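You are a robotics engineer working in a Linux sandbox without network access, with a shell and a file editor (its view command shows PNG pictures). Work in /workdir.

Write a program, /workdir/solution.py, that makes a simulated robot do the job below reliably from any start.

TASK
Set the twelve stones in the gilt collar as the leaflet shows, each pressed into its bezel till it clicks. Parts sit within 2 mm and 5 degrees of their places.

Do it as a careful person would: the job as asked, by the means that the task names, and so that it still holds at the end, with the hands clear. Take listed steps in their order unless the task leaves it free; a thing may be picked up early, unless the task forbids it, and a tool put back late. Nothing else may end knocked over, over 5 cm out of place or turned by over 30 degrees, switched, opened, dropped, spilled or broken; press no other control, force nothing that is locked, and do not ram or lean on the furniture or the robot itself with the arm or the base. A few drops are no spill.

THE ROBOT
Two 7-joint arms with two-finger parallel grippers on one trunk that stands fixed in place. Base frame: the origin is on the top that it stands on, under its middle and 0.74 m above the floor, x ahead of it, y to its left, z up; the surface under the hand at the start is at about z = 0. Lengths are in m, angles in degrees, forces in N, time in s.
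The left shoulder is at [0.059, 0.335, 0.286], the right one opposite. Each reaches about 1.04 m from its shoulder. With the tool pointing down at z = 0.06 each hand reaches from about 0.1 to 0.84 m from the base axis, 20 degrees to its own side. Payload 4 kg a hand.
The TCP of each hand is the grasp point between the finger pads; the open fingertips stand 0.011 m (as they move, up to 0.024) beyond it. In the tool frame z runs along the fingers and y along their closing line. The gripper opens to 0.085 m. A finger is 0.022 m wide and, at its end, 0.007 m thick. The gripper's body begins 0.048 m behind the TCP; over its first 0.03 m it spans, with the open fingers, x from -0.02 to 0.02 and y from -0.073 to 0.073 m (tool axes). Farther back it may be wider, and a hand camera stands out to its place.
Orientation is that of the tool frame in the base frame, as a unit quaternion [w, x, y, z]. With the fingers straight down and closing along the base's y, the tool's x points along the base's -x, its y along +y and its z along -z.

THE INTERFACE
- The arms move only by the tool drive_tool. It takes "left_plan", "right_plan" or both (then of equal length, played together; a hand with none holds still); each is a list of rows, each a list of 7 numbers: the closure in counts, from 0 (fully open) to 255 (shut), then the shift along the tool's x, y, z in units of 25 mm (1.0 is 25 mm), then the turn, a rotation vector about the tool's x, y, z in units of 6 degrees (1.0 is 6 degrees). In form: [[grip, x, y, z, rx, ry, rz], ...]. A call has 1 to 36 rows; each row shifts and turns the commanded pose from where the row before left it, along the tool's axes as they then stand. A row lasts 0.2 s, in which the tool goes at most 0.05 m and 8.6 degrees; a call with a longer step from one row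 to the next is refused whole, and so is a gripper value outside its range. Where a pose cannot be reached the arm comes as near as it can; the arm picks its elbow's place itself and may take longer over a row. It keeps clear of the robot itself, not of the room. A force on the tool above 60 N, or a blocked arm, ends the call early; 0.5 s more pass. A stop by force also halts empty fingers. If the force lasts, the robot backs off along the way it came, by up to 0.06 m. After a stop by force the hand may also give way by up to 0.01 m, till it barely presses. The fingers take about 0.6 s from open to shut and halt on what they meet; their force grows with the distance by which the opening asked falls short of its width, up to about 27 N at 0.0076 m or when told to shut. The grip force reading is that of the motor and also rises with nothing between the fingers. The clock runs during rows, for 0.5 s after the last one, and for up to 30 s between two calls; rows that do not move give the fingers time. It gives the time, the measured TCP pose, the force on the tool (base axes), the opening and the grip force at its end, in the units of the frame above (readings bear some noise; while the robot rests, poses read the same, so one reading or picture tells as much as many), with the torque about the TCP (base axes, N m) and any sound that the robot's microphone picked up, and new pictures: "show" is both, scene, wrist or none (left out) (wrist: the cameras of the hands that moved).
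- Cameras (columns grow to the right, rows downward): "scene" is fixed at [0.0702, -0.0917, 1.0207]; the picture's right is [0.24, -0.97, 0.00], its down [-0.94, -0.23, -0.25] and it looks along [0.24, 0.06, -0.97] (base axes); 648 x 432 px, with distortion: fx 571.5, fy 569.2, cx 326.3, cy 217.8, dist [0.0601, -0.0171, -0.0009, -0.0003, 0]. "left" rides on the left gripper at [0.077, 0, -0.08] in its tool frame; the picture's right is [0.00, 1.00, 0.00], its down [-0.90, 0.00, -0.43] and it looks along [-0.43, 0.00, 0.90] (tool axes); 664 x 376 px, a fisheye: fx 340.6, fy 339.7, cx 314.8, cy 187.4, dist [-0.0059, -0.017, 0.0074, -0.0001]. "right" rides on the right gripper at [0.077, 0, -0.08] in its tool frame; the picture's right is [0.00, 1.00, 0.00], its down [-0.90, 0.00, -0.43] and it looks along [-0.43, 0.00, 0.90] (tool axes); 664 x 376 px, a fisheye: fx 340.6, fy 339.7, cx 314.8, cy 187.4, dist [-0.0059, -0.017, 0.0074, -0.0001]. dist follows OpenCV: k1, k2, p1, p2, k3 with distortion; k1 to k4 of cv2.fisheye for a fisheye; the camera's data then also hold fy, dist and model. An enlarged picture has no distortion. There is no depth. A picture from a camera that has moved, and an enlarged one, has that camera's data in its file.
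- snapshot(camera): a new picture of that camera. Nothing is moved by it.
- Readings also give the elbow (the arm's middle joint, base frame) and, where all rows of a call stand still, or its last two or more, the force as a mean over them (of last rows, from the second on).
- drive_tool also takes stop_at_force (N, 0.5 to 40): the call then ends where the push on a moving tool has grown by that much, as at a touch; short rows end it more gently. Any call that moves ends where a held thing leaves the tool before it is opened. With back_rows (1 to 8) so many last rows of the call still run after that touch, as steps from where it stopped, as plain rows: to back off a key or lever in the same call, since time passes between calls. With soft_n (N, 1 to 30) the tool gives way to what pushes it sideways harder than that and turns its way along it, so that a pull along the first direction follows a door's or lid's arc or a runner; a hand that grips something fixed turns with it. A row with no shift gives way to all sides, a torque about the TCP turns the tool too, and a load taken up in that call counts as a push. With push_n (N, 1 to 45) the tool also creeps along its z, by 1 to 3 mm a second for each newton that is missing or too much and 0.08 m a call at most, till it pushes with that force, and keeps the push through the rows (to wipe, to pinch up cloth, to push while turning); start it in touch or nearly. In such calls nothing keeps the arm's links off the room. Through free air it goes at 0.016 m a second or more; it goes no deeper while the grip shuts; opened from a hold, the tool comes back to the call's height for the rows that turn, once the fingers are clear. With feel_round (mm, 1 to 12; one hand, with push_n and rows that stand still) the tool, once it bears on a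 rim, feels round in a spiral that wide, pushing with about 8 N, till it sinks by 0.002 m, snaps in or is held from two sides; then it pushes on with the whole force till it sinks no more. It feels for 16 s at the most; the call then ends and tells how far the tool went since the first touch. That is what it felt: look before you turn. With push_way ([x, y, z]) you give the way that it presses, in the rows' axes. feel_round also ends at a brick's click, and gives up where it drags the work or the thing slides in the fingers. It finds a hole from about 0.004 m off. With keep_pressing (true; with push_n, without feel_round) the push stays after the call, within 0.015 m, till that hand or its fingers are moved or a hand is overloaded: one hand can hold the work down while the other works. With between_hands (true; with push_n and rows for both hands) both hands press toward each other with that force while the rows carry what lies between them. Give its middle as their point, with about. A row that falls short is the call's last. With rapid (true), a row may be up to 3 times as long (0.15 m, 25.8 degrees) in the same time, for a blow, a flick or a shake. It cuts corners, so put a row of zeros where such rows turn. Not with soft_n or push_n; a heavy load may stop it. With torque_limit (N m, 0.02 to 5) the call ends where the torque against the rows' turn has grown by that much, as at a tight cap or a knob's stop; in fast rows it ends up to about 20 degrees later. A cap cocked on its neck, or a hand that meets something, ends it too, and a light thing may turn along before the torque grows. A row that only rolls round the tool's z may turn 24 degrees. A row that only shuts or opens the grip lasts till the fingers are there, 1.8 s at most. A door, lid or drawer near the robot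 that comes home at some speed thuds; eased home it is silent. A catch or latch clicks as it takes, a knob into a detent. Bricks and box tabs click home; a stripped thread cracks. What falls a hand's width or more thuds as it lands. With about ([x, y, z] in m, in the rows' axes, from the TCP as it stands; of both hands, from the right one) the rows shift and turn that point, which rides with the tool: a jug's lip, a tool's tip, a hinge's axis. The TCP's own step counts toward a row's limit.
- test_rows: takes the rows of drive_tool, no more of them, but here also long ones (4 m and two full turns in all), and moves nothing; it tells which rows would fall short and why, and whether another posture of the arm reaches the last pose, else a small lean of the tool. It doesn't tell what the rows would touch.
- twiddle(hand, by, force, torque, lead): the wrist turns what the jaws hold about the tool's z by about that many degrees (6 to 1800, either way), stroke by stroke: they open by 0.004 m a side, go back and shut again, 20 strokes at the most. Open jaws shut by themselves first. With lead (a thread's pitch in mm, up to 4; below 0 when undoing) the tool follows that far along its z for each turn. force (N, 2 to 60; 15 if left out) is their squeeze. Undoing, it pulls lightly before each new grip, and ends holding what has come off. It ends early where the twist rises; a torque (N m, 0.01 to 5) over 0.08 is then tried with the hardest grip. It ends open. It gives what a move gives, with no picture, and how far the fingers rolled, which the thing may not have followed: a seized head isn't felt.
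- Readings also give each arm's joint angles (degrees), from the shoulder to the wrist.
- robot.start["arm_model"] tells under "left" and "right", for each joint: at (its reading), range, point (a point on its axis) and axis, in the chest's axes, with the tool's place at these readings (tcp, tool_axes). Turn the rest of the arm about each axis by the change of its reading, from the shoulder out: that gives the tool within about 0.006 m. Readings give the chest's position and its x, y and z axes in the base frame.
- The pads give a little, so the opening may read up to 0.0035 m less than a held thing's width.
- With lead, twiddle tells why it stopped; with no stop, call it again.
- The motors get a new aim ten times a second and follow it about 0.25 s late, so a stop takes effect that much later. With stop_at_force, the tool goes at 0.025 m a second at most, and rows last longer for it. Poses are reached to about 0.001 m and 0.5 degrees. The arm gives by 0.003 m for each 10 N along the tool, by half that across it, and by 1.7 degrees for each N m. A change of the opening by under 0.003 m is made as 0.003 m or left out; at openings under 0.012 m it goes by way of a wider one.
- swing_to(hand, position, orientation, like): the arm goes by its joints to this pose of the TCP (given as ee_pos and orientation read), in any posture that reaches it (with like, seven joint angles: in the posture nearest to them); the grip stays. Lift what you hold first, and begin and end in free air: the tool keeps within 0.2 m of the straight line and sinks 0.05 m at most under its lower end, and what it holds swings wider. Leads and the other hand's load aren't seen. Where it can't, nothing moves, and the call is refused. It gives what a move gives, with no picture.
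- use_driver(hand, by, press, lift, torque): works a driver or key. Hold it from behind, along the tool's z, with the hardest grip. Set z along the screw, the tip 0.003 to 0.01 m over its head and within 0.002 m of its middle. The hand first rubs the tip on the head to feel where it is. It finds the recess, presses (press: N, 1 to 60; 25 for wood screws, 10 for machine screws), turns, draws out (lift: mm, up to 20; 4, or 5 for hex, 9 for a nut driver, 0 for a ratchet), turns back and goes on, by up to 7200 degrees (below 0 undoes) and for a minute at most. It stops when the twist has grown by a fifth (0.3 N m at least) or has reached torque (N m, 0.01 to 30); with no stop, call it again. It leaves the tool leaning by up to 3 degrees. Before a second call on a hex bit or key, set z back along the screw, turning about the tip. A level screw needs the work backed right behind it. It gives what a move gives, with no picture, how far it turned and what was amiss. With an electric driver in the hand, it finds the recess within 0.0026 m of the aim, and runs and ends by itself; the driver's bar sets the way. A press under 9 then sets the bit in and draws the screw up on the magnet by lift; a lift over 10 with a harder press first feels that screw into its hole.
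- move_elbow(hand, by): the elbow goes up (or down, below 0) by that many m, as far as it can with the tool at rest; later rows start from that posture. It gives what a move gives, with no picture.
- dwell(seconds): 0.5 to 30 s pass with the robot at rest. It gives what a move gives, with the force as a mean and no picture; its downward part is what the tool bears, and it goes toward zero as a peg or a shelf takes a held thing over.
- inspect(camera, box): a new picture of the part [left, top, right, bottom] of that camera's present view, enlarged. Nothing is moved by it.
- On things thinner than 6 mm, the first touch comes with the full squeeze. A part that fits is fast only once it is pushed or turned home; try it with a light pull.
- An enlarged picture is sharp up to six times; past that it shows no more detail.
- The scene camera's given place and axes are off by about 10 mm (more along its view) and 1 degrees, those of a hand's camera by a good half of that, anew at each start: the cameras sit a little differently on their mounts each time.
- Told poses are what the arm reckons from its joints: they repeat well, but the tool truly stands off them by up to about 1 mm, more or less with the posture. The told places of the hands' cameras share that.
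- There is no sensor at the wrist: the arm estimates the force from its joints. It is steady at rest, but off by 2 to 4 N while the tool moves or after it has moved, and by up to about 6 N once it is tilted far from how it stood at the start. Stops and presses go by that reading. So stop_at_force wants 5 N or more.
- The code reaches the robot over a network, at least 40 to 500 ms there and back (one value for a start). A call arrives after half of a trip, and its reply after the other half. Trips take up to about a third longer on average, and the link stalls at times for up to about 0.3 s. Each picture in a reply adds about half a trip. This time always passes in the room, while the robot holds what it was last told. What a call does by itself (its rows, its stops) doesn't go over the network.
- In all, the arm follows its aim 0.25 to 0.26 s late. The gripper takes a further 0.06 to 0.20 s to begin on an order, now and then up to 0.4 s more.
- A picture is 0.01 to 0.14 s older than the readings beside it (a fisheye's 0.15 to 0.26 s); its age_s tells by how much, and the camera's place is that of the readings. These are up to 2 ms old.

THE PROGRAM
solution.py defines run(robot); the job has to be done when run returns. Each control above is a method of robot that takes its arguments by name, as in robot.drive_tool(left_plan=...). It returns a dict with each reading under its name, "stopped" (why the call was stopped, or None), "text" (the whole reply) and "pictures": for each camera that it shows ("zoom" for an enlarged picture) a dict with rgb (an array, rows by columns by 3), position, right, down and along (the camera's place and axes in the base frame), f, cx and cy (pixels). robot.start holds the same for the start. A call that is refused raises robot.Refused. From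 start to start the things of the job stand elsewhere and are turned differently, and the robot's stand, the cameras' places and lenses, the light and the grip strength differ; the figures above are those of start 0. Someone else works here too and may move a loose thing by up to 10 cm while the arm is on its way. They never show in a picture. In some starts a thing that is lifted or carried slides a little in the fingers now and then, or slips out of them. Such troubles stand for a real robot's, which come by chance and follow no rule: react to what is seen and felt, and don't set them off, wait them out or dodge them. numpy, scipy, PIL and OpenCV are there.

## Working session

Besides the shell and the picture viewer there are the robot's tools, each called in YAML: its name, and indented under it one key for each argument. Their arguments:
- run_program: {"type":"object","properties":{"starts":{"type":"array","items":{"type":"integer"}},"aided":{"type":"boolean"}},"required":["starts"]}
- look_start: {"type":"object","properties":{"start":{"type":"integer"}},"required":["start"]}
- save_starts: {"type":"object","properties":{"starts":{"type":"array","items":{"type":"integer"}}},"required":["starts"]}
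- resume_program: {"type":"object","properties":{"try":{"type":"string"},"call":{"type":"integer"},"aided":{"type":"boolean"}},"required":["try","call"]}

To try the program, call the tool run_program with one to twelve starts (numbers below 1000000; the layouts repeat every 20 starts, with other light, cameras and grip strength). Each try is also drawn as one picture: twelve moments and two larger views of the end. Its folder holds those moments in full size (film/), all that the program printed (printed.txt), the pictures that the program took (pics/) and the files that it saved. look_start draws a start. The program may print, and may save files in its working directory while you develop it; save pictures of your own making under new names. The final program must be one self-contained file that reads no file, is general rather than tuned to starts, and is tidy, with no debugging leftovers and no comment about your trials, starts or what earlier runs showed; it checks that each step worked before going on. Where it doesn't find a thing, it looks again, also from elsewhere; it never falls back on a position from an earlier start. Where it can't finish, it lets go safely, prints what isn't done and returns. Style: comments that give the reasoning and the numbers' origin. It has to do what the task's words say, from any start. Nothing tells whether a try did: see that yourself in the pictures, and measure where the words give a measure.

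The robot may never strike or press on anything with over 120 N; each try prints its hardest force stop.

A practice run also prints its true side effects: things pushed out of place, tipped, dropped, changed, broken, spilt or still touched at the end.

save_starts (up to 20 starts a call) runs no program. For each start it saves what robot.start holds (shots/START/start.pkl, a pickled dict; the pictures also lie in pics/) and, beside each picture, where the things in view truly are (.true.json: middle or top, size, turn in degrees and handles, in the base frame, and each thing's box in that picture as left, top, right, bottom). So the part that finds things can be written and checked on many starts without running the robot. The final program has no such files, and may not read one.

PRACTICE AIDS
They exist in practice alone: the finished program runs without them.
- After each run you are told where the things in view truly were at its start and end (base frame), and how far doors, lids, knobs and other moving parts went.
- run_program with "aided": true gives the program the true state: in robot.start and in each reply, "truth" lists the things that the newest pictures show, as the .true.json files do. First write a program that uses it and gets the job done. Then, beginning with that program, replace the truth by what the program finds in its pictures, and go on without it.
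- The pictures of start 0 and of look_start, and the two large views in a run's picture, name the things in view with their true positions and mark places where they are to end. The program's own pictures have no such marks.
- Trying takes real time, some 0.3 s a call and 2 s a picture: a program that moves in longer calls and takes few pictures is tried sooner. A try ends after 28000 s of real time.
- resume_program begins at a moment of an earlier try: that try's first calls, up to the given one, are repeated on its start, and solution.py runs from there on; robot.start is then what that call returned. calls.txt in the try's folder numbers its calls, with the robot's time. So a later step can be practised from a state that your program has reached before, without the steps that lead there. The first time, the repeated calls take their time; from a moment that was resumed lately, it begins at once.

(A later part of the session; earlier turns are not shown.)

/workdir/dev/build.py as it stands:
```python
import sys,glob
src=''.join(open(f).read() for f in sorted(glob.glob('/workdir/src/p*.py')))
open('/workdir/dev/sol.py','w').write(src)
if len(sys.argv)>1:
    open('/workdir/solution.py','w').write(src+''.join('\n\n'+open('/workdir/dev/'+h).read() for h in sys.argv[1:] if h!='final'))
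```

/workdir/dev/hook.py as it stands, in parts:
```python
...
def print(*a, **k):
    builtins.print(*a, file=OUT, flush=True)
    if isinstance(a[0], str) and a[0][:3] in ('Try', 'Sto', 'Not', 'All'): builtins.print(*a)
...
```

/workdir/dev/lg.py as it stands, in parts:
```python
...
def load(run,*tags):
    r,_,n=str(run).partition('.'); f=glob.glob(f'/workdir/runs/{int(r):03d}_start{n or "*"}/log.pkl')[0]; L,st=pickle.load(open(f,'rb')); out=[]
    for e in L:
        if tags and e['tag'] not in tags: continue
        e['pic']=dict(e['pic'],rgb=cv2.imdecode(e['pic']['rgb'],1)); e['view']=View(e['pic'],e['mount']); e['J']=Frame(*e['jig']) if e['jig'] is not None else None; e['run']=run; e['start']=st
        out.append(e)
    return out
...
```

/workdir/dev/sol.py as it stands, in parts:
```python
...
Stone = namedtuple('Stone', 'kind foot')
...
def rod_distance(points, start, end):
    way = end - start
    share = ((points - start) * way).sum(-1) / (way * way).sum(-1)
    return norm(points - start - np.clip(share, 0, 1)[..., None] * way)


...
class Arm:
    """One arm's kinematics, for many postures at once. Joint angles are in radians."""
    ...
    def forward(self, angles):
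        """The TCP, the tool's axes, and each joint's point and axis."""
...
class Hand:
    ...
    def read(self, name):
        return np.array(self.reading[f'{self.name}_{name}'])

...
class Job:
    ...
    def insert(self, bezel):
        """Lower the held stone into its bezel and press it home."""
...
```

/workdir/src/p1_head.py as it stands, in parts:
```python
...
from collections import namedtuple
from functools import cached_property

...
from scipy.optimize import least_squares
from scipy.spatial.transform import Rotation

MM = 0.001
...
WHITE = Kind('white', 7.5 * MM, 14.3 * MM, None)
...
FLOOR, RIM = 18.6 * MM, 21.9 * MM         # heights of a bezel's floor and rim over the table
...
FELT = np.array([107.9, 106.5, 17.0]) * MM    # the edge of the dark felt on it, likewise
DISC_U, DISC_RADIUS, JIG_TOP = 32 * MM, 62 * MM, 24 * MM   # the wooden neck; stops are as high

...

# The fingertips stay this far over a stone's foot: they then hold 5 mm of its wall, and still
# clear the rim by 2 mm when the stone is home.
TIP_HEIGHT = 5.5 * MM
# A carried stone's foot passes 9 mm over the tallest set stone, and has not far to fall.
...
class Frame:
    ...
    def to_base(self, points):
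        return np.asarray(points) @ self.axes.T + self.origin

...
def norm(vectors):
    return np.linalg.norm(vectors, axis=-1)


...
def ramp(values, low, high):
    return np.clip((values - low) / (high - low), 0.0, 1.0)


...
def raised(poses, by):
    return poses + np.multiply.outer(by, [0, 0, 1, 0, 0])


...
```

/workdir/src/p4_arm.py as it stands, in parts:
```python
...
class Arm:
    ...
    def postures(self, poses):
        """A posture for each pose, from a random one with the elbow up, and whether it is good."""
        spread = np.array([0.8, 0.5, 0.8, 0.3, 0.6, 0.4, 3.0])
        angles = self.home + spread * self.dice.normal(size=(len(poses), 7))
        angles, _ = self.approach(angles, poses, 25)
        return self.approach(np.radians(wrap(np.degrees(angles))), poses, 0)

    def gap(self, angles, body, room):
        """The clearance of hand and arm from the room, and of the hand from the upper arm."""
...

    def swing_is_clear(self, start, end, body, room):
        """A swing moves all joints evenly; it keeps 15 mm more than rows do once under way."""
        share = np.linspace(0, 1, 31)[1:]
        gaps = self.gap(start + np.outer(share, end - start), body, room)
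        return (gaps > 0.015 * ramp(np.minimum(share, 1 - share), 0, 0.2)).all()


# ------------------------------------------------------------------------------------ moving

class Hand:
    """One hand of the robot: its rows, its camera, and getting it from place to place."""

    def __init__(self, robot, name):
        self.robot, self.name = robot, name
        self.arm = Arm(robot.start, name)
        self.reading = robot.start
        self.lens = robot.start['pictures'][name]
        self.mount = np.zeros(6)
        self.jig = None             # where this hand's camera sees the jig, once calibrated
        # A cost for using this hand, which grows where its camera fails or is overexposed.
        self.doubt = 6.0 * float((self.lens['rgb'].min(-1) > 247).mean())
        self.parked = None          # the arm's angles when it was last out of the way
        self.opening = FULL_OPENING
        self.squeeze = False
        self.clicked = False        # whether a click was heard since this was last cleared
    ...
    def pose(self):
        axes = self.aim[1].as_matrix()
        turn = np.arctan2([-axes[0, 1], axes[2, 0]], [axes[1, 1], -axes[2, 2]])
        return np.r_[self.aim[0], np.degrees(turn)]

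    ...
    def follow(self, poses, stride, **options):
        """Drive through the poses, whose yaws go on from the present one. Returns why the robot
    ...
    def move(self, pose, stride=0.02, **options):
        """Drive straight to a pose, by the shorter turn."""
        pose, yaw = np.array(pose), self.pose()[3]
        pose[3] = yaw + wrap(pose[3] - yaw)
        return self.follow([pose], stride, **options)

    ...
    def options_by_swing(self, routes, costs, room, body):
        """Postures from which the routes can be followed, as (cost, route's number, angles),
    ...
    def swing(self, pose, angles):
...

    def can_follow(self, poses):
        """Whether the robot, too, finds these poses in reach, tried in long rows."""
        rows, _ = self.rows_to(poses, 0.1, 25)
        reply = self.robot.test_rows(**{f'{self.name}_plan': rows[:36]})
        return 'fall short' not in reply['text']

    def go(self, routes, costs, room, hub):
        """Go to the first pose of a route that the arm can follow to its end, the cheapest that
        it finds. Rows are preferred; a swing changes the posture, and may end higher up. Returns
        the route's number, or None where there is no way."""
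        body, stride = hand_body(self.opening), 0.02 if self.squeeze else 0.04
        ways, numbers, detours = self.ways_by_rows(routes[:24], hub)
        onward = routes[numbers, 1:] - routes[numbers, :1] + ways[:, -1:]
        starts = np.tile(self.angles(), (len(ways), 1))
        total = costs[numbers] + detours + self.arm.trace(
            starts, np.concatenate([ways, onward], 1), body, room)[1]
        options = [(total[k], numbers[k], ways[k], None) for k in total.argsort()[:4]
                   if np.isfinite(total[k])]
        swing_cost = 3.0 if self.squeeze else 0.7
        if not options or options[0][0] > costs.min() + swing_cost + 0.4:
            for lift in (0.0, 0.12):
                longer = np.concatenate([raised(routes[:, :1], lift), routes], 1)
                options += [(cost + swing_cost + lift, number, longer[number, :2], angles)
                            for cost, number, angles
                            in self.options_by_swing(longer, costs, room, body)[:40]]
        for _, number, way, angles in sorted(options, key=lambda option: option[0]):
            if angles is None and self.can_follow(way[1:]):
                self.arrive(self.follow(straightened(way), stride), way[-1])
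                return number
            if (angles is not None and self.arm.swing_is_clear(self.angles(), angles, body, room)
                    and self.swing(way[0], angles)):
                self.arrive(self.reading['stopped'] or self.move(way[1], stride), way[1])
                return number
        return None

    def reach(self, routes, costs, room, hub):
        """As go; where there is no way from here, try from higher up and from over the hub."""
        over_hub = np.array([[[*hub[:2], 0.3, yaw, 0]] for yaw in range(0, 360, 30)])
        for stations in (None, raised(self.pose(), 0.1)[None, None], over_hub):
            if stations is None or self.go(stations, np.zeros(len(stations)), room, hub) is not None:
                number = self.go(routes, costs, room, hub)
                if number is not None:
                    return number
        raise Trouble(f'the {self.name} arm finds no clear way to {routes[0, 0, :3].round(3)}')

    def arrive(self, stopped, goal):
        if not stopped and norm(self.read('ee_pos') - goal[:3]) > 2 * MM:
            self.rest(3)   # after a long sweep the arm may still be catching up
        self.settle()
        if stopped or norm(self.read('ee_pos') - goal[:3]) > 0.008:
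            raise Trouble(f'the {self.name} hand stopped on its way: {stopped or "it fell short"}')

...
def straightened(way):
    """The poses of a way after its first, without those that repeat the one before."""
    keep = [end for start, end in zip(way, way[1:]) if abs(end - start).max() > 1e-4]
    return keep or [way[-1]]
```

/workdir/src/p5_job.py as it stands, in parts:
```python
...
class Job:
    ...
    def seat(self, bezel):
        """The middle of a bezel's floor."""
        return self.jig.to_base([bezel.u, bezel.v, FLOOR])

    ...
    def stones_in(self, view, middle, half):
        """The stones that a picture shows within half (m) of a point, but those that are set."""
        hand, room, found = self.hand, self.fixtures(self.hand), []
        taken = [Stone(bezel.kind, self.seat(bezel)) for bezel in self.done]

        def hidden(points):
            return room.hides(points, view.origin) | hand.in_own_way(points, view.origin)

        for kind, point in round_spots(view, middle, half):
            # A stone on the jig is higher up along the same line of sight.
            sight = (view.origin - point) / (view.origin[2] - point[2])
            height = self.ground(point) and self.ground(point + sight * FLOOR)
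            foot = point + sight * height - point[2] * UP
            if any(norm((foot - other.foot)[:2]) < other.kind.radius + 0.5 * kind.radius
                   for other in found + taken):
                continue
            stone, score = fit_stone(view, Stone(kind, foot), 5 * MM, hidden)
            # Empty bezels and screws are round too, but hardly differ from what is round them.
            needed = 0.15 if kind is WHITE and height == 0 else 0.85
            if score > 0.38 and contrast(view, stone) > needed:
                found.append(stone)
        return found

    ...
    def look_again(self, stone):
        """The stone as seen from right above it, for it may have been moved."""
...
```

```bash
cd /workdir; f() { sed -n "$2p" runs/014_start$1/log.txt | cut -c1-200 | sed 's/array//g; s/  */ /g'; echo; }; f 17 292,322; f 18 226,247; f 1 226,240; f 16 230,244; f 20 66,80; f 22 34,45
```

```text
308 576 empty_hand/put_down/move l 8 {'stop_at_force': 5} [ 0.1421 -0.1965 0.0299] F [0.0, -0.7, 3.4] w 0.0147 42.7 q [-78, -50, -141, 98, -53, 41, -124] STOP stopped in row 8 (left hand): the force 
309 577 put_down/open_to/rest l 1 [ 0.1421 -0.1965 0.0298] F [-0.1, -0.8, 2.9] w 0.0272 0.0 q [-78, -50, -141, 98, -53, 41, -124] 
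310 578 empty_hand/put_down/move l 3 [ 0.1428 -0.1952 0.0764] F [-1.3, 0.7, 1.2] w 0.0272 0.0 q [-76, -46, -136, 97, -49, 46, -128] 
 > choose ('white', ([ 0.1421, -0.2012, 0. ]), 'left')
311 580 pick/open_to/rest l 1 [ 0.143 -0.1951 0.0759] F [-1.1, 0.6, 1.1] w 0.0272 0.0 q [-76, -46, -136, 97, -49, 46, -128] 
312 REFUSED swing_to ['reach', 'go', 'swing'] it found no way there; nothing moved
314 584 reach/reach/go l 5 [ 0.1419 -0.2011 0.075 ] F [-0.6, -1.1, 1.1] w 0.0272 0.0 q [-79, -50, -139, 85, -36, 58, -126] 
 > stones_in [('white', [142, -201, 0])]
317 588 reach/reach/go l 3 [ 0.1421 -0.2011 0.075 ] F [-1.0, -1.4, 1.9] w 0.0272 0.0 q [-79, -50, -139, 84, -36, 59, -126] 
318 591 fill/pick/move l 10 {'stop_at_force': 8} [ 0.142 -0.2017 0.0289] F [-2.0, -1.1, 3.5] w 0.0272 0.0 q [-80, -54, -142, 86, -38, 54, -125] 
319 592 pick/shut/rest l 1 [ 0.1418 -0.2011 0.0296] F [-1.5, 1.0, 3.1] w 0.0147 42.4 q [-80, -54, -142, 86, -38, 53, -125] 
320 594 fill/pick/move l 3 [ 0.1419 -0.2012 0.0756] F [-2.0, 0.8, 1.8] w 0.0147 43.1 q [-79, -50, -140, 85, -35, 58, -127] 
322 599 reach/reach/go l 19 [0.2322 0.1123 0.0747] F [0.2, 0.0, 1.3] w 0.0147 42.5 q [-82, -42, -107, 134, -58, 49, -163] 
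 > fit_bezel (([-0.2, 1.7]), 0.72, 'held', ([-0.6412, 0.25 , 29.5986]))
324 601 _run_code/fill/insert l 4 [0.2208 0.1145 0.0562] F [-0.1, -0.8, 4.1] w 0.0147 42.7 q [-83, -44, -110, 137, -64, 47, -159] 
325 604 fill/insert/move l 10 {'stop_at_force': 6} [0.221 0.1136 0.047 ] F [-1.4, 1.0, 2.0] w 0.0147 43.2 q [-84, -45, -111, 137, -66, 46, -157] STOP stopped in row 10 (left hand): the force on the t
 > height_of -1.2
326 606 insert/press/rest l 8 {'push_n': 15} [0.221 0.1136 0.0469] F [-3.0, 1.8, 13.9] w 0.0147 43.2 q [-84, -45, -111, 137, -67, 46, -157] 
 > height_of -1.3
 > height_of -1.3
327 607 fill/insert/press l 2 [0.221 0.1136 0.047 ] F [-1.4, 1.1, 1.6] w 0.0147 42.5 q [-84, -45, -111, 137, -67, 46, -157] 
 > height_of -1.2
328 608 insert/open_to/rest l 1 [0.221 0.1136 0.0469] F [-1.1, 1.3, 1.0] w 0.0195 0.1 q [-84, -45, -111, 137, -67, 46, -157] 
329 610 insert/press_on_dome/move l 5 [0.2211 0.1137 0.0691] F [-2.2, 1.1, -0.1] w 0.0195 0.0 q [-80, -43, -106, 136, -60, 48, -162] 
330 611 press_on_dome/open_to/rest l 1 [0.2214 0.1138 0.069 ] F [-1.7, 0.8, 0.9] w 0.0 34.7 q [-80, -43, -106, 136, -60, 49, -163] 
331 614 insert/press_on_dome/move l 13 {'stop_at_force': 6} [0.2217 0.1134 0.0584] F [-0.8, -0.7, 1.9] w 0.0 32.6 q [-82, -44, -108, 136, -63, 48, -160] STOP stopped in row 11 (left hand): the force o
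 > height_of 1.42
332 616 press_on_dome/press/rest l 8 {'push_n': 20} [0.2217 0.1134 0.0569] F [-2.2, 1.2, 21.1] w 0.0 33.3 q [-83, -45, -108, 136, -64, 48, -159] HEARD snap
333 618 insert/press_on_dome/press l 2 [0.2216 0.1136 0.0573] F [-0.8, -0.4, 3.6] w 0.0 32.8 q [-83, -45, -108, 136, -64, 48, -159] 
334 619 insert/rise/move l 2 [0.2211 0.1133 0.0959] F [-0.1, -0.7, 1.2] w 0.0 34.1 q [-76, -43, -98, 134, -55, 55, -166] 
335 620 check/open_to/rest l 1 [0.2213 0.1131 0.0963] F [0.1, -0.7, 1.3] w 0.0853 0.2 q [-76, -43, -98, 134, -54, 55, -166] 

236 439 pick/shut/rest l 1 [0.4795 0.2608 0.0306] F [1.1, -0.7, -1.4] w 0.0147 33.5 q [24, 40, 22, 111, -26, 33, -90] 
237 440 fill/pick/move l 3 [0.4794 0.2611 0.0765] F [-0.8, 0.2, -1.4] w 0.0147 33.6 q [27, 35, 26, 110, -23, 40, -93] 
239 445 reach/reach/go l 15 [0.2804 0.0911 0.0768] F [-0.5, 0.1, 1.3] w 0.0147 33.9 q [45, 25, -2, 127, 1, 27, -48] 
 > fit_bezel (([-0.65, 0.6 ]), 0.69, 'held', ([-3.1644, -0.4567, 30.5973]))
241 447 _run_code/fill/insert l 4 [0.2935 0.0914 0.0585] F [-0.5, 1.2, 0.5] w 0.0147 34.0 q [44, 29, -2, 126, 2, 25, -47] 
242 450 fill/insert/move l 11 {'stop_at_force': 6} [0.2932 0.0912 0.0505] F [1.9, 0.4, 1.8] w 0.0147 34.3 q [45, 30, -1, 127, 2, 23, -48] STOP stopped in row 11 (left hand): the force on the tool chan
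 > height_of 1.3
243 452 insert/press/rest l 8 {'push_n': 15} [0.2933 0.0912 0.0505] F [0.1, 2.3, 14.5] w 0.0147 34.1 q [45, 30, -1, 127, 2, 23, -48] 
 > height_of 1.29
244 454 insert/press/rest l 8 {'push_n': 25} [0.2923 0.0911 0.0482] F [-3.1, 2.7, 27.2] w 0.0147 34.6 q [45, 30, -1, 127, 2, 22, -47] 
 > height_of -1.01
245 456 fill/insert/press l 2 [0.2924 0.0912 0.0483] F [-1.9, 0.3, 6.8] w 0.0147 34.2 q [44, 30, -1, 127, 2, 22, -47] 
 > height_of -0.9
246 457 insert/open_to/rest l 1 [0.2923 0.0915 0.0482] F [0.5, 0.9, 0.8] w 0.0195 0.1 q [45, 30, -1, 127, 2, 22, -47] 
247 459 insert/press_on_dome/move l 5 [0.2908 0.0919 0.0676] F [0.0, -0.9, -1.0] w 0.0195 0.0 q [45, 27, -1, 127, 2, 26, -47] 
248 460 press_on_dome/open_to/rest l 1 [0.2901 0.0914 0.0673] F [-0.7, -1.5, -0.1] w 0.0 27.5 q [45, 27, -1, 127, 2, 26, -48] 
249 463 insert/press_on_dome/move l 12 {'stop_at_force': 6} [0.2895 0.0919 0.0594] F [-0.1, -1.9, 2.1] w 0.0 27.5 q [45, 28, -1, 127, 2, 24, -48] STOP stopped in row 10 (left hand): the force on the t
 > height_of 2.42
250 465 press_on_dome/press/rest l 8 {'push_n': 20} [0.2897 0.092 0.0578] F [-2.8, 2.1, 20.8] w 0.0 23.3 q [45, 29, -1, 127, 2, 24, -48] HEARD snap
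251 466 insert/press_on_dome/press l 2 [0.2896 0.0921 0.0581] F [-0.8, 0.1, 6.6] w 0.0 24.4 q [45, 29, -1, 127, 2, 24, -48] 
252 468 insert/rise/move l 2 [0.2899 0.0916 0.0964] F [-0.6, 0.2, -0.4] w 0.0 27.5 q [45, 23, -2, 125, 1, 32, -47] 
 > choose ('white', ([0.1631, 0.3668, 0. ]), 'left')

237 383 reach/reach/go r 9 [ 0.0608 -0.7087 0.421 ] F [-1.5, 0.0, 0.3] w 0.0204 0.1 q [-53, 10, 48, 77, -8, 96, 39] 
238 384 pick/open_to/rest l 1 [0.1898 0.6867 0.4194] F [1.7, -0.1, 0.5] w 0.0268 0.0 q [-53, 9, 21, 76, -3, 95, 133] 
240 392 reach/reach/go l 25 [ 0.2556 -0.011 0.298 ] F [1.3, 0.0, 0.1] w 0.0268 0.0 q [16, 23, -63, 92, 21, 78, 128] 
241 393 go/arrive/rest l 3 [ 0.256 -0.01 0.2981] F [1.1, 0.1, 0.3] w 0.0268 0.0 q [16, 23, -63, 92, 21, 78, 128] 
243 398 reach/reach/go l 18 [ 0.2791 -0.2854 0.0769] F [2.1, 1.1, 0.6] w 0.0268 0.1 q [60, 62, -29, 52, 27, 71, 36] 
 > stones_in [('white', [278, -286, 0])]
246 401 reach/reach/go l 3 [ 0.2778 -0.2862 0.0748] F [1.4, 1.0, 0.6] w 0.0268 0.1 q [60, 62, -29, 52, 27, 71, 36] 
247 404 fill/pick/move l 10 {'stop_at_force': 8} [ 0.2779 -0.2859 0.0283] F [1.6, 0.3, 1.2] w 0.0268 0.1 q [60, 66, -28, 54, 28, 66, 36] 
248 405 pick/shut/rest l 1 [ 0.278 -0.2858 0.0293] F [0.9, 0.0, 1.2] w 0.0 31.5 q [60, 66, -28, 54, 28, 66, 35] 
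Trying again: the white stone is not between the fingers.
249 406 empty_hand/open_to/rest l 1 [ 0.278 -0.2858 0.0293] F [1.1, 0.0, 1.0] w 0.006 0.1 q [60, 66, -28, 54, 28, 66, 35] 
250 407 empty_hand/rise/move l 3 [ 0.2779 -0.2855 0.0758] F [1.5, 1.4, 0.5] w 0.006 0.0 q [60, 62, -28, 52, 26, 71, 36] 
251 408 survey/open_to/rest l 1 [ 0.278 -0.2858 0.0761] F [1.7, 1.5, 1.0] w 0.0848 0.0 q [60, 62, -28, 52, 26, 71, 36] 
253 413 reach/reach/go l 17 [ 0.2283 -0.267 0.1644] F [1.6, 0.2, 0.1] w 0.0848 0.1 q [80, 44, -1, 70, 16, 60, -69] 
 > stones_in [('white', [320, -268, 0]), ('white', [211, -279, 0])]

245 420 insert/rise/move r 2 [ 0.2908 -0.0116 0.0877] F [0.1, -0.1, -1.4] w 0.0195 0.1 q [14, 47, -62, 113, 53, 55, 76] 
 > choose ('white', ([ 0.4973, -0.1345, 0.0155]), 'right')
246 422 pick/open_to/rest r 1 [ 0.2907 -0.0114 0.0872] F [0.0, 0.0, -1.0] w 0.0195 0.1 q [15, 47, -62, 113, 53, 55, 76] 
248 426 reach/reach/go r 9 [ 0.4963 -0.1352 0.0755] F [-0.9, 0.7, 1.2] w 0.0195 0.1 q [-6, 51, -52, 97, 47, 57, 72] 
 > stones_in []
Trying again: the white stone is no longer where it was.
250 428 survey/open_to/rest r 1 [ 0.4963 -0.1354 0.0753] F [-1.0, 0.5, 1.0] w 0.0851 0.1 q [-6, 51, -52, 97, 47, 57, 72] 
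 > choose ('white', ([0.4987, 0.112 , 0.0155]), 'right')
251 431 pick/open_to/rest r 1 [ 0.4963 -0.1354 0.0753] F [-1.0, 0.5, 1.0] w 0.0208 0.0 q [-6, 51, -52, 97, 47, 57, 72] 
253 434 reach/reach/go r 8 [0.4991 0.112 0.0745] F [0.3, -0.3, 1.0] w 0.0208 0.1 q [28, 62, -41, 61, 39, 70, 38] 
 > stones_in []
Trying again: the white stone is no longer where it was.
255 436 survey/open_to/rest r 1 [0.4988 0.1118 0.075 ] F [-0.2, -0.2, 0.4] w 0.0851 0.1 q [28, 61, -42, 62, 39, 70, 38] 
257 441 reach/reach/go r 19 [0.4448 0.1118 0.1619] F [0.5, 0.7, 0.0] w 0.0851 0.1 q [47, 40, -14, 80, 26, 56, -72] 
 > stones_in []

73 129 reach/reach/go l 3 [ 0.1846 -0.1535 0.0752] F [1.1, 0.0, 4.1] w 0.0377 0.0 q [80, 41, 8, 94, -7, 46, -100] 
74 132 fill/pick/move l 10 {'stop_at_force': 8} [ 0.1843 -0.1537 0.0288] F [-0.1, -0.2, 2.9] w 0.0377 0.0 q [80, 45, 7, 96, -8, 39, -99] 
75 133 pick/shut/rest l 1 [ 0.1843 -0.1537 0.0288] F [-0.9, -1.4, 3.6] w 0.0248 23.1 q [80, 45, 7, 96, -8, 39, -99] 
76 134 fill/pick/move l 3 [ 0.1846 -0.1536 0.0756] F [-0.1, 0.3, 0.8] w 0.0248 22.7 q [80, 41, 8, 94, -7, 46, -100] 
78 138 reach/reach/go l 13 [ 0.2955 -0.0604 0.0741] F [-0.7, -1.6, 2.9] w 0.0248 22.6 q [79, 40, 31, 104, -28, 45, -153] 
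 > fit_bezel (([-1.05, -0.8 ]), 0.56, 'held', ([ 1.6587, 0.561 , 28.7972]))
80 139 _run_code/fill/insert l 4 [ 0.2855 -0.0452 0.0562] F [1.9, -0.6, 2.2] w 0.0248 22.6 q [79, 40, 30, 108, -30, 40, -151] 
81 141 fill/insert/move l 10 {'stop_at_force': 6} [ 0.2851 -0.0454 0.0538] F [1.5, -1.4, 1.7] w 0.0248 22.8 q [79, 40, 30, 108, -30, 40, -151] STOP stopped in row 6 (left hand): the force on the tool
 > height_of 6.4
82 143 fill/insert/rest l 8 {'push_n': 10, 'feel_round': 3} [ 0.2855 -0.0455 0.0506] F [-0.1, -1.7, 3.7] w 0.0248 23.0 q [78, 40, 29, 108, -31, 39, -150] STOP stopped in row 8 (left hand): it sank an
 ['the left tool went since the first touch: [0.0004, -0.0002, -0.0033]']
83 144 fill/insert/press l 2 [ 0.2855 -0.0454 0.0509] F [0.0, -2.0, 1.6] w 0.0248 22.9 q [78, 40, 29, 108, -31, 39, -150] 
84 146 insert/open_to/rest l 1 [ 0.2856 -0.0454 0.0519] F [-1.2, -0.4, 2.1] w 0.0299 0.1 q [78, 40, 29, 108, -31, 40, -150] 
85 147 insert/rise/move l 3 [ 0.2855 -0.0459 0.092 ] F [1.8, -0.2, 1.5] w 0.0299 0.0 q [81, 36, 33, 107, -27, 45, -154] 
 > choose ('red', ([ 0.4763, -0.3362, 0. ]), 'right')

41 70 pick/shut/rest r 1 [ 0.1504 -0.0123 0.0284] F [0.5, 3.2, -0.6] w 0.0295 24.3 q [77, 33, 4, 129, -7, 18, -67] 
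42 71 fill/pick/move r 3 [ 0.15 -0.0121 0.0751] F [1.1, 1.4, -0.7] w 0.0295 23.9 q [78, 26, 6, 127, -5, 27, -68] 
44 75 reach/reach/go r 11 [0.3031 0.0915 0.0747] F [1.2, 0.5, -1.6] w 0.0299 23.8 q [63, 39, 5, 97, -5, 44, -56] 
 > fit_bezel (([-1.1 , -0.55]), 0.74, 'held', ([ 2.4918, 1.0608, 28.4021]))
46 76 _run_code/fill/insert r 5 [0.3244 0.0909 0.0562] F [0.6, 0.6, -1.5] w 0.0299 23.8 q [61, 42, 5, 95, -5, 43, -53] 
47 78 fill/insert/move r 11 {'stop_at_force': 6} [0.3254 0.0911 0.0512] F [0.8, 0.9, -0.1] w 0.0299 23.8 q [61, 43, 5, 95, -5, 42, -53] STOP stopped in row 6 (right hand): the force on the tool change
 > height_of 4.2
48 95 fill/insert/rest r 8 {'push_n': 10, 'feel_round': 3} [0.3263 0.0882 0.0508] F [0.2, 4.1, 6.9] w 0.0299 24.1 q [60, 42, 5, 96, -6, 41, -53] 
 ['the right tool went since the first touch: [0.0009, -0.0031, -0.0001]']
49 98 insert/press/rest r 8 {'push_n': 15} [0.3263 0.0881 0.0506] F [-0.4, 1.5, 14.8] w 0.0299 23.5 q [60, 42, 4, 96, -5, 41, -52] 
 > height_of 3.58
50 100 insert/press/rest r 8 {'push_n': 25} [0.326 0.0885 0.0496] F [-2.8, -1.6, 25.0] w 0.0299 24.0 q [60, 43, 4, 96, -5, 41, -52] HEARD snap
```

```bash
cd /workdir; cat > tmp/s1.py <<'E'
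import sys,re,glob; sys.path.insert(0,'/workdir/dev')
from lg import *
out=[]
for d in sorted(glob.glob('/workdir/runs/0*_start*')):
    f=d+'/log.txt'
    try: lines=open(f).read().split('\n')
    except: 
        try: lines=open(d+'/printed.txt').read().split('\n')
        except: continue
    try: st=pickle.load(open(d+'/log.pkl','rb'))[1]
    except: continue
    if not isinstance(st,dict): continue
    arms={h[0]:Arm(st,h) for h in('left','right')}; q={h[0]:np.radians(st[h+'_joint angles']) for h in('left','right')}; t0=0
    for l in lines:
        m=re.match(r'\d+ (\d+) \S+ ([lr]) (\S+) .* q (\[[^\]]*\])',l)
        if not m: continue
        h=m[2]; q1=np.radians(eval(m[4]))
        if m[3]=='swing':
            A=q[h]+np.outer(np.linspace(0,1,41),q1-q[h]); p=arms[h].forward(A)[0]
            out.append((rod_distance(p,p[0],p[-1]+1e-6).max(),min(p[0,2],p[-1,2])-p[:,2].min(),np.degrees(abs(q1-q[h]).max()),int(m[1])-t0,d[-12:]))
        q[h]=q1; t0=int(m[1])
out.sort(reverse=True); print(len(out))
for o in out[:14]: print('%.3f sink %.3f dq %.0f t %d %s'%o)
print('sinks',sorted([round(o[1],3) for o in out])[-6:])
E
python3 tmp/s1.py; cat runs/01*/log.txt runs/010*/printed.txt | grep REFUSED | sed 's/^[0-9]* //' | sort | uniq -c; cat dev/mock.py | head -80
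```

```text
77
0.475 sink 0.000 dq 184 t 13 s/009_start1
0.474 sink 0.000 dq 113 t 10 /014_start20
0.474 sink 0.000 dq 98 t 9 s/010_start6
0.473 sink 0.000 dq 117 t 11 s/009_start4
0.462 sink 0.000 dq 261 t 16 s/009_start3
0.456 sink 0.000 dq 161 t 12 s/014_start1
0.454 sink 0.000 dq 92 t 9 s/009_start3
0.449 sink 0.000 dq 80 t 7 s/010_start9
0.445 sink 0.000 dq 75 t 8 s/009_start4
0.439 sink 0.000 dq 84 t 8 /010_start10
0.437 sink 0.000 dq 81 t 8 /010_start12
0.430 sink 0.000 dq 93 t 7 /014_start17
0.429 sink 0.000 dq 104 t 10 s/014_start1
0.427 sink 0.000 dq 144 t 11 /014_start17
sinks [np.float64(0.003), np.float64(0.008), np.float64(0.009), np.float64(0.01), np.float64(0.019), np.float64(0.019)]
     19 REFUSED swing_to ['reach', 'go', 'swing'] it found no way there; nothing moved
"""kinematics-only mock: checks the planner on all layouts"""
import sys,time,pickle; sys.path.insert(0,'/workdir/dev')
import sol; from sol import *; from truth import things
np.set_printoptions(precision=3,suppress=True,linewidth=160)
class Mock:
    class Refused(Exception): pass
    def __init__(s,n):
        s.start=pickle.load(open(f'/workdir/shots/{n}/start.pkl','rb')); s.r={k:v for k,v in s.start.items() if k!='pictures'}; s.t=0; s.sw=0
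        s.arm={h:Arm(s.start,h) for h in('left','right')}; s.q={h:s.arm[h].home.copy() for h in s.arm}
        s.aim={h:(np.array(s.r[h+'_ee_pos']),Rotation.from_quat(np.roll(s.r[h+'_orientation'],-1))) for h in s.arm}; s.w=0
    def upd(s,h):
        p,R=s.aim[h]; s.r=dict(s.r); s.r[h+'_ee_pos']=p; s.r[h+'_orientation']=np.roll(R.as_quat(),1); s.r[h+'_joint angles']=np.degrees(s.q[h]); s.r['stopped']=None; return s.r
    def drive_tool(s,**k):
        h='left' if 'left_plan' in k else 'right'; p,R=s.aim[h]
        for r in k[h+'_plan']:
            assert norm(np.array(r[1:4]))<=2 and norm(np.array(r[4:]))*6<=8.6
            p=p+R.apply(r[1:4])*.025; R=R*Rotation.from_rotvec(np.array(r[4:])*6,degrees=True); M=R.as_matrix()
            pose=np.r_[p,np.degrees(np.arctan2([-M[0,1],M[2,0]],[M[1,1],-M[2,2]]))]
            q,ok=s.arm[h].approach(s.q[h][None],pose[None],3); s.q[h]=q[0]; s.t+=.2
            if s.arm[h].slack(q)[0]<0: print('   LIMIT',h,np.degrees(q))
        s.t+=.9; s.aim[h]=(p,R); s.upd(h); s.r[h+'_width']=s.w if r[0]==255 else .0852*(1-r[0]/255); s.r['heard']='snap' if 'push_n' in k else None; return s.r
    def test_rows(s,**k): return {'text':''}
    def swing_to(s,hand,position,orientation,like):
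        s.t+=abs(np.degrees(s.q[hand])-like).max()/20+1; s.sw+=1
        s.q[hand]=np.radians(like); s.aim[hand]=(np.array(position),Rotation.from_quat(np.roll(orientation,-1))); return s.upd(hand)
class J(Job):
    def __init__(s,r,n,jit=0):
        super().__init__(r); T=things(n); s.log=[]
        c=[t for t in T if t['name']=='gilt collar'][0]; l=[t for t in T if t['name']=='leaflet'][0]
        s.tj=Frame(*c['centre'][:2],c['yaw']+90); f=Frame(*l['centre'][:2],l['yaw']+90); s.tl=Frame(*f.to_base([-.094,0,0])[:2],f.yaw)
        s.ts=[Stone(k,np.array([*t['centre'][:2],0])) for t in T for k in KINDS if t['name']==k.name+' stone']
        if len(s.ts)<12: s.ts.append(Stone(RED,np.array([0.2,-0.3,0])))
    def locate_jig(s):
        for h in s.hands: h.rise(.1)
        s.jig=s.tj
    def calibrate(s):
        s.hand.open_to(FULL_OPENING)
        for yaw,pitch,d in ((0, 20, 0.3), (60, 0, 0.27), (120, 25, 0.3), (170, 5, 0.28)):
            try: s.aim_camera(s.jig.to_base([0,0,.015]),d,(yaw,-yaw),pitch)
            except Trouble as t: print('   cal',yaw,t)
        s.hand.jig=s.jig
    def locate_leaflet(s):
        s.aim_camera(s.jig.to_base([0.2, 0, 0.12]), 0.4, (0,), -12); s.leaflet=s.tl; s.loose=list(s.ts)
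    def note_stones(s,*a): pass
    def look_from(s,*a):
        try: super().look_from(*a)
        except Trouble as t: print('   survey',a,t)
    def look_again(s,st): s.robot.w=2*st.kind.radius; return st
    def see_in_hand(s,st):
        p,R=s.hand.measured(); h=R.inv().apply(st.foot-p); pi=s.hand.pose()[4]
        s.log.append(s.hand.name[0]+(('%+d'%round(pi)) if abs(pi)>3 else '')+('o%d'%round(h[0]*1000) if abs(pi)<3 and abs(h[0])>.001 else '')); return h
    def see_bezel(s,b):
        if s.hand.pose()[2]>.09: print('   high')
        return s.seat(b)
    def foot_height(s): return 0
Hand.look=lambda s,box=None: View(s.lens)
if __name__=='__main__':
  for n in map(int,sys.argv[1:]):
    t0=time.time(); r=Mock(n); j=J(r,n)
    try: j.work()
    except Trouble as t: print('STOP',t)
    print(n,len(j.done),'sim',round(r.t),'swings',r.sw,'cpu',round(time.time()-t0),*j.log,flush=True)
```

```bash
cd /workdir; grep -n -B3 -A1 " swing " runs/014_start20/log.txt | cut -c1-170 | head -40; sed -i 's/d\[-12:\]))/d[-12:]+" %s %s"%(p[0],p[-1])))/' tmp/s1.py; python3 tmp/s1.py | head -8
```

```text
26-32 58 reach/reach/go r 25  [0.3309 0.1903 0.2523] F [-2.3, 0.5, -0.3] w 0.0853 0.1 q [74, 36, 9, 68, 9, 70, -70]  
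27-   > stones_in [('green', [305, 166, 0]), ('green', [324, 288, 0]), ('blue', [170, 159, 0]), ('white', [241, 248, 0]), ('white', [498, 165, 0]), ('white', [471, 119, 0
28-   > choose ('teal', array([ 0.2981, -0.3301,  0.    ]), 'left')
29:34 69 reach/go/swing r swing  [ 0.0603 -0.7108  0.4205] F [-1.6, 1.0, 0.8] w 0.0853 0.0 q [-38, 16, 72, 77, -15, 98, -12]  
30-35 70 reach/go/move r 1  [ 0.0596 -0.7103  0.4197] F [-1.1, 0.9, 0.7] w 0.0853 0.0 q [-38, 16, 72, 77, -15, 98, -12]  
--
78-84 146 insert/open_to/rest l 1  [ 0.2856 -0.0454  0.0519] F [-1.2, -0.4, 2.1] w 0.0299 0.1 q [78, 40, 29, 108, -31, 40, -150]  
79-85 147 insert/rise/move l 3  [ 0.2855 -0.0459  0.092 ] F [1.8, -0.2, 1.5] w 0.0299 0.0 q [81, 36, 33, 107, -27, 45, -154]  
80-   > choose ('red', array([ 0.4763, -0.3362,  0.    ]), 'right')
81:86 157 reach/go/swing l swing  [0.0598 0.7099 0.4204] F [1.3, -1.7, 2.3] w 0.0299 0.1 q [-39, 15, 70, 77, -14, 98, -73]  
82-87 158 reach/go/move l 1  [0.0601 0.71   0.4202] F [1.2, -1.6, 2.0] w 0.0299 0.1 q [-39, 15, 70, 77, -14, 98, -73]  
--
248-258 419 reach/reach/go r 3  [ 0.0581 -0.7085  0.4223] F [-2.5, 0.4, 0.4] w 0.0197 0.1 q [-57, 10, 42, 77, -7, 96, 98]  
249-259 420 go/arrive/rest r 3  [ 0.0586 -0.7086  0.4228] F [-3.2, 0.8, 1.0] w 0.0197 0.1 q [-57, 10, 42, 77, -6, 96, 98]  
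250-260 421 pick/open_to/rest l 1  [0.06   0.71   0.4202] F [0.3, -1.1, 0.2] w 0.0269 0.1 q [-39, 15, 70, 77, -14, 98, -74]  
251:261 431 reach/go/swing l swing  [ 0.1792 -0.2869  0.1951] F [0.6, -0.9, 1.7] w 0.0269 0.1 q [74, 44, -4, 64, -4, 66, -135]  
252-262 433 reach/go/move l 3  [ 0.179  -0.2871  0.0751] F [1.9, -0.1, 1.4] w 0.0269 0.1 q [74, 51, -4, 72, -5, 50, -133]  
77
0.475 sink 0.000 dq 184 t 13 s/009_start1 [ 0.065 -0.709  0.416] [0.162 0.271 0.074]
0.474 sink 0.000 dq 113 t 10 /014_start20 [0.06  0.708 0.421] [ 0.176 -0.283  0.187]
0.474 sink 0.000 dq 98 t 9 s/010_start6 [0.064 0.711 0.423] [ 0.224 -0.329  0.075]
0.473 sink 0.000 dq 117 t 11 s/009_start4 [ 0.064 -0.711  0.424] [0.088 0.22  0.201]
0.462 sink 0.000 dq 261 t 16 s/009_start3 [0.056 0.709 0.419] [ 0.16  -0.265  0.201]
0.456 sink 0.000 dq 161 t 12 s/014_start1 [ 0.063 -0.708  0.423] [0.158 0.265 0.193]
0.454 sink 0.000 dq 92 t 9 s/009_start3 [ 0.056 -0.711  0.421] [0.256 0.259 0.077]
```

```bash
cd /workdir; cat > dev/ed.py <<'E'
def edit(p,*pairs):
    p='/workdir/src/'+p if '/' not in p else p
    s=open(p).read()
    for a,b in pairs:
        assert s.count(a)==1,(p,a,s.count(a)); s=s.replace(a,b)
    open(p,'w').write(s)
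def between(p,a,b,new):
    p='/workdir/src/'+p if '/' not in p else p
    s=open(p).read(); i=s.index(a); j=s.index(b,i+1) if b else len(s)
    open(p,'w').write(s[:i]+new+s[j:])
E
cp -r src src_bak1; python3 - <<'E'
import sys; sys.path.insert(0,'dev')
from ed import *
edit('p1_head.py',("from scipy.spatial.transform","from scipy.sparse.csgraph import dijkstra\nfrom scipy.spatial.transform"),
("""# The fingertips stay this far over a stone's foot: they then hold 5 mm of its wall, and still
# clear the rim by 2 mm when the stone is home.
TIP_HEIGHT = 5.5 * MM""","""# The fingertips stay this far over a stone's foot: they then hold 5.5 mm of its wall, and still
# clear the rim by 1.4 mm when the stone is home.
TIP_HEIGHT = 4.7 * MM"""))
between('p4_arm.py','    def swing_is_clear','# ------------------------------------------------------------------------------------ moving','''    def swing_is_clear(self, start, end, body, room):
        """A swing moves all joints evenly; it keeps 15 mm more than rows do once under way. It
        must be well within the robot's own bounds, or the robot may take a way of its own."""
        share = np.linspace(0, 1, 26)
        angles = start + np.outer(share, end - start)
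        tcp = self.forward(angles)[0]
        if (rod_distance(tcp, tcp[0], tcp[-1] + 1e-6).max() > 0.16
                or tcp[:, 2].min() < tcp[[0, -1], 2].min() - 0.03):
            return False
        margin = 0.015 * ramp(np.minimum(share, 1 - share), 0, 0.2)
        return (self.gap(angles[1:], body, room) > margin[1:]).all()

    def stations(self, body, room):
        """Random poses in free air round the shoulder, and a posture for each."""
        low, high = (-2.6, 0.2, 0.2, -180, -30), (2.6, 0.75, 0.55, 180, 30)
        bearing, radius, *rest = self.dice.uniform(low, high, (700, 5)).T
        poses = np.column_stack([self.column[0] + radius * np.cos(bearing),
                                 self.column[1] + radius * np.sin(bearing), *rest])
        angles, good = self.postures(poses)
        good &= self.gap(angles, body, room) > 0.03
        return poses[good], angles[good]


''')
between('p4_arm.py','    def can_follow','    def can_follow' if 0 else '        """Whether the robot, too','''    def swing_to_one(self, goals, body, room):
        """Swing to one of the goals (cost, pose, angles), by way of stations where that is needed.
        Only the swings of the cheapest chain are checked, and struck out if they do not go.
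        Returns the goal's number, or None."""
        costs, poses, angles = map(np.array, zip(*goals))
        more_poses, more_angles = self.arm.stations(body, room)
        poses = np.vstack([poses, more_poses, self.pose()])
        angles = np.vstack([angles, more_angles, self.angles()])
        lengths = (0.15 + 0.15 * abs(angles[:, None] - angles).max(-1)
                   + norm(poses[:, None, :3] - poses[:, :3]) ** 2)
        at = len(poses) - 1
        lengths[:, at] = np.inf
        is_clear = cache(lambda a, b: self.arm.swing_is_clear(angles[a], angles[b], body, room))
        for _ in range(500):
            total, before = dijkstra(lengths, indices=at, return_predecessors=True)
            chain = [int((total[:len(costs)] + costs).argmin())]
            if np.isinf(total[chain[0]]):
                break
            while chain[0] != at:
                chain.insert(0, int(before[chain[0]]))
            if len(chain) == 1:
                return at
            swings = list(zip(chain, chain[1:]))
            bad = next((swing for swing in swings if not is_clear(*swing)), None)
            if bad is None and self.swing(poses[chain[1]], angles[chain[1]]):
                at = chain[1]
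                self.arrive(self.reading['stopped'], poses[at])
            else:
                start, end = bad or swings[0]
                lengths[start, end] = np.inf
                lengths[:, end] += 0.02   # what blocks one swing to a place often blocks others
        return None

    def can_follow(self, poses):
''')
between('p4_arm.py','        options = [(total[k], numbers[k], ways[k], None)','    def reach(self','''        by_rows = next((k for k in total.argsort()[:4]
                        if np.isfinite(total[k]) and self.can_follow(ways[k, 1:])), None)
        worth = np.inf if by_rows is None else total[by_rows] - (3.0 if self.squeeze else 0.7)
        goals = []
        for lift in (0.0, 0.12) if worth > costs.min() + 0.4 else ():
            longer = np.concatenate([raised(routes[:, :1], lift), routes], 1)
            goals += [(cost + lift, longer[number, 0], angles, number) for cost, number, angles
                      in self.options_by_swing(longer, costs, room, body)[:25] if cost + lift < worth]
        start = self.angles()
        reached = self.swing_to_one([goal[:3] for goal in goals], body, room) if goals else None
        if reached is not None:
            number = goals[reached][3]
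            self.arrive(self.move(routes[number, 0], stride), routes[number, 0])
            return number
        if by_rows is None or (self.angles() != start).any():
            return None
        self.arrive(self.follow(straightened(ways[by_rows]), stride), ways[by_rows, -1])
        return numbers[by_rows]

''')
edit('p1_head.py',("import cached_property","import cache, cached_property"))
edit('p5_job.py',
("""        taken = [Stone(bezel.kind, self.seat(bezel)) for bezel in self.done]
""","""        taken = [Stone(bezel.kind, self.seat(bezel)) for bezel in self.done]
        taken += [Stone(WHITE, place) for place in self.jig.to_base(SCREWS)]   # they look alike
"""))
edit('p1_head.py',("DISC_U, DISC_RADIUS","SCREWS = np.array([[u, v, 0] for u in (-115, 115) for v in (-123.5, 123.5)]) * MM   # in its corners\nDISC_U, DISC_RADIUS"))
E
python3 dev/build.py
python3 - <<'E'
import sys; sys.path.insert(0,'/workdir/dev')
from ed import *
between('/workdir/dev/mock.py','    def look_again','Hand.look=','''    def look_again(s,st): s.robot.w=2*st.kind.radius; return st
    def pick(s,st):
        super().pick(st); h=s.held; pi=s.hand.pose()[4]
        s.log.append(s.hand.name[0]+(('%+d'%round(pi)) if abs(pi)>3 else '')+('o%d'%round(h[0]*1000) if abs(pi)<3 and abs(h[0])>.001 else ''))
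    def see_bezel(s,b):
        if s.hand.pose()[2]>.09: print('   high')
        return s.seat(b)
    def height_of(s,p): return FLOOR+.0017
''')
edit('/workdir/dev/mock.py',("s.sw+=1","s.sw+=1; s.lsw+=s.sq"),("s.t=0; s.sw=0","s.t=0; s.sw=0; s.lsw=0; s.sq=0"),("s.t+=.9;","s.t+=.9; s.sq=r[0]==255;"),("'swings',r.sw,","'swings',r.sw,'loaded',r.lsw,"))
E
cat dev/truth.py; (python3 dev/mock.py 14 1034 1054 0 1 2 3 4 5 6 7 > tmp/m1.txt 2>&1 &  python3 dev/mock.py 8 9 10 11 12 13 15 16 17 18 19 > tmp/m2.txt 2>&1; wait); cat tmp/m1.txt tmp/m2.txt
```

```text
import json,glob,numpy as np
def things(s):
    out={}
    for c in ('scene','left','right'):
        for t in json.load(open(f'/workdir/shots/{s}/pics/000_{c}.true.json'))['things']:
            out.setdefault((t['name'],tuple(np.round(t.get('centre',t.get('top',[0,0,0])),3))),t)
    return list(out.values())
Still running in the background as job /tmp/bash_jobs.1000/907ede6c845d (pid 4952).
```

```bash
cd /workdir; cat tmp/m1.txt tmp/m2.txt; ps aux | grep mock | head; nproc
```

```text
Trying again: the right arm finds no clear way to [0.106 0.133 0.073].
14 12 sim 464 swings 13 loaded 2 cpu 58 l lo6 lo-6 l r-30 r r r r r ro3 r lo3
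Trying again: the right arm finds no clear way to [0.106 0.133 0.073].
1034 12 sim 464 swings 14 loaded 2 cpu 58 l lo6 lo-6 l r-30 r r r r r ro3 r lo3
Trying again: the right arm finds no clear way to [0.106 0.133 0.073].
1054 12 sim 465 swings 8 loaded 2 cpu 55 l lo6 lo-6 l r-30 r r r r r ro3 r lo3
0 12 sim 435 swings 6 loaded 0 cpu 53 l l r r r r r r r r r l-10 l
1 12 sim 472 swings 13 loaded 0 cpu 60 r l l l l-10 l l r r r l l r-10 r
2 12 sim 403 swings 4 loaded 0 cpu 53 r r r r r r-10 r r-10 r r r r r l
3 12 sim 430 swings 8 loaded 0 cpu 58 r r l l l l r r r ro6 l l-10 l
4 12 sim 437 swings 13 loaded 0 cpu 55 r-20 r l l lo6 r r ro6 r r r r l
5 12 sim 414 swings 8 loaded 0 cpu 56 r r l r r r r r r r r r-10 r
6 12 sim 409 swings 9 loaded 0 cpu 55 r r l l r r r r r r r l
7 12 sim 378 swings 0 loaded 0 cpu 56 r r r r r r r r r r r l
8 12 sim 405 swings 4 loaded 0 cpu 44 l-10 l l l l l l l l l l l l
9 12 sim 431 swings 13 loaded 0 cpu 55 l l r r r r r r r r r l-10 l
10 12 sim 406 swings 6 loaded 0 cpu 51 r r l l l r r r r r r l
11 12 sim 457 swings 0 loaded 0 cpu 63 r-10 r r r-10 r r r-40 r r r r r r-10 r r+20 r r+20 r
12 12 sim 444 swings 7 loaded 0 cpu 59 r r l l r r l l l l r r-10 r
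13 12 sim 388 swings 3 loaded 0 cpu 50 r r r r r r r r r l lo-3 l
15 12 sim 421 swings 3 loaded 0 cpu 54 r r l l l-10 l l l lo3 l l l l+10 lo6
16 12 sim 433 swings 2 loaded 0 cpu 56 l l r r r r r r r r r-10 r r-10 r
17 12 sim 505 swings 12 loaded 0 cpu 70 l l r r l r r ro-3 r r-10 r r-20 r l-10 l
Trying again: the left arm finds no clear way to [0.342 0.362 0.073].
18 12 sim 448 swings 0 loaded 0 cpu 70 r r r r l r r r r l l-30 l l-40 l
agent     5124  0.0  0.0   4320  2652 ?        S    19:11   0:00 grep mock
2
```

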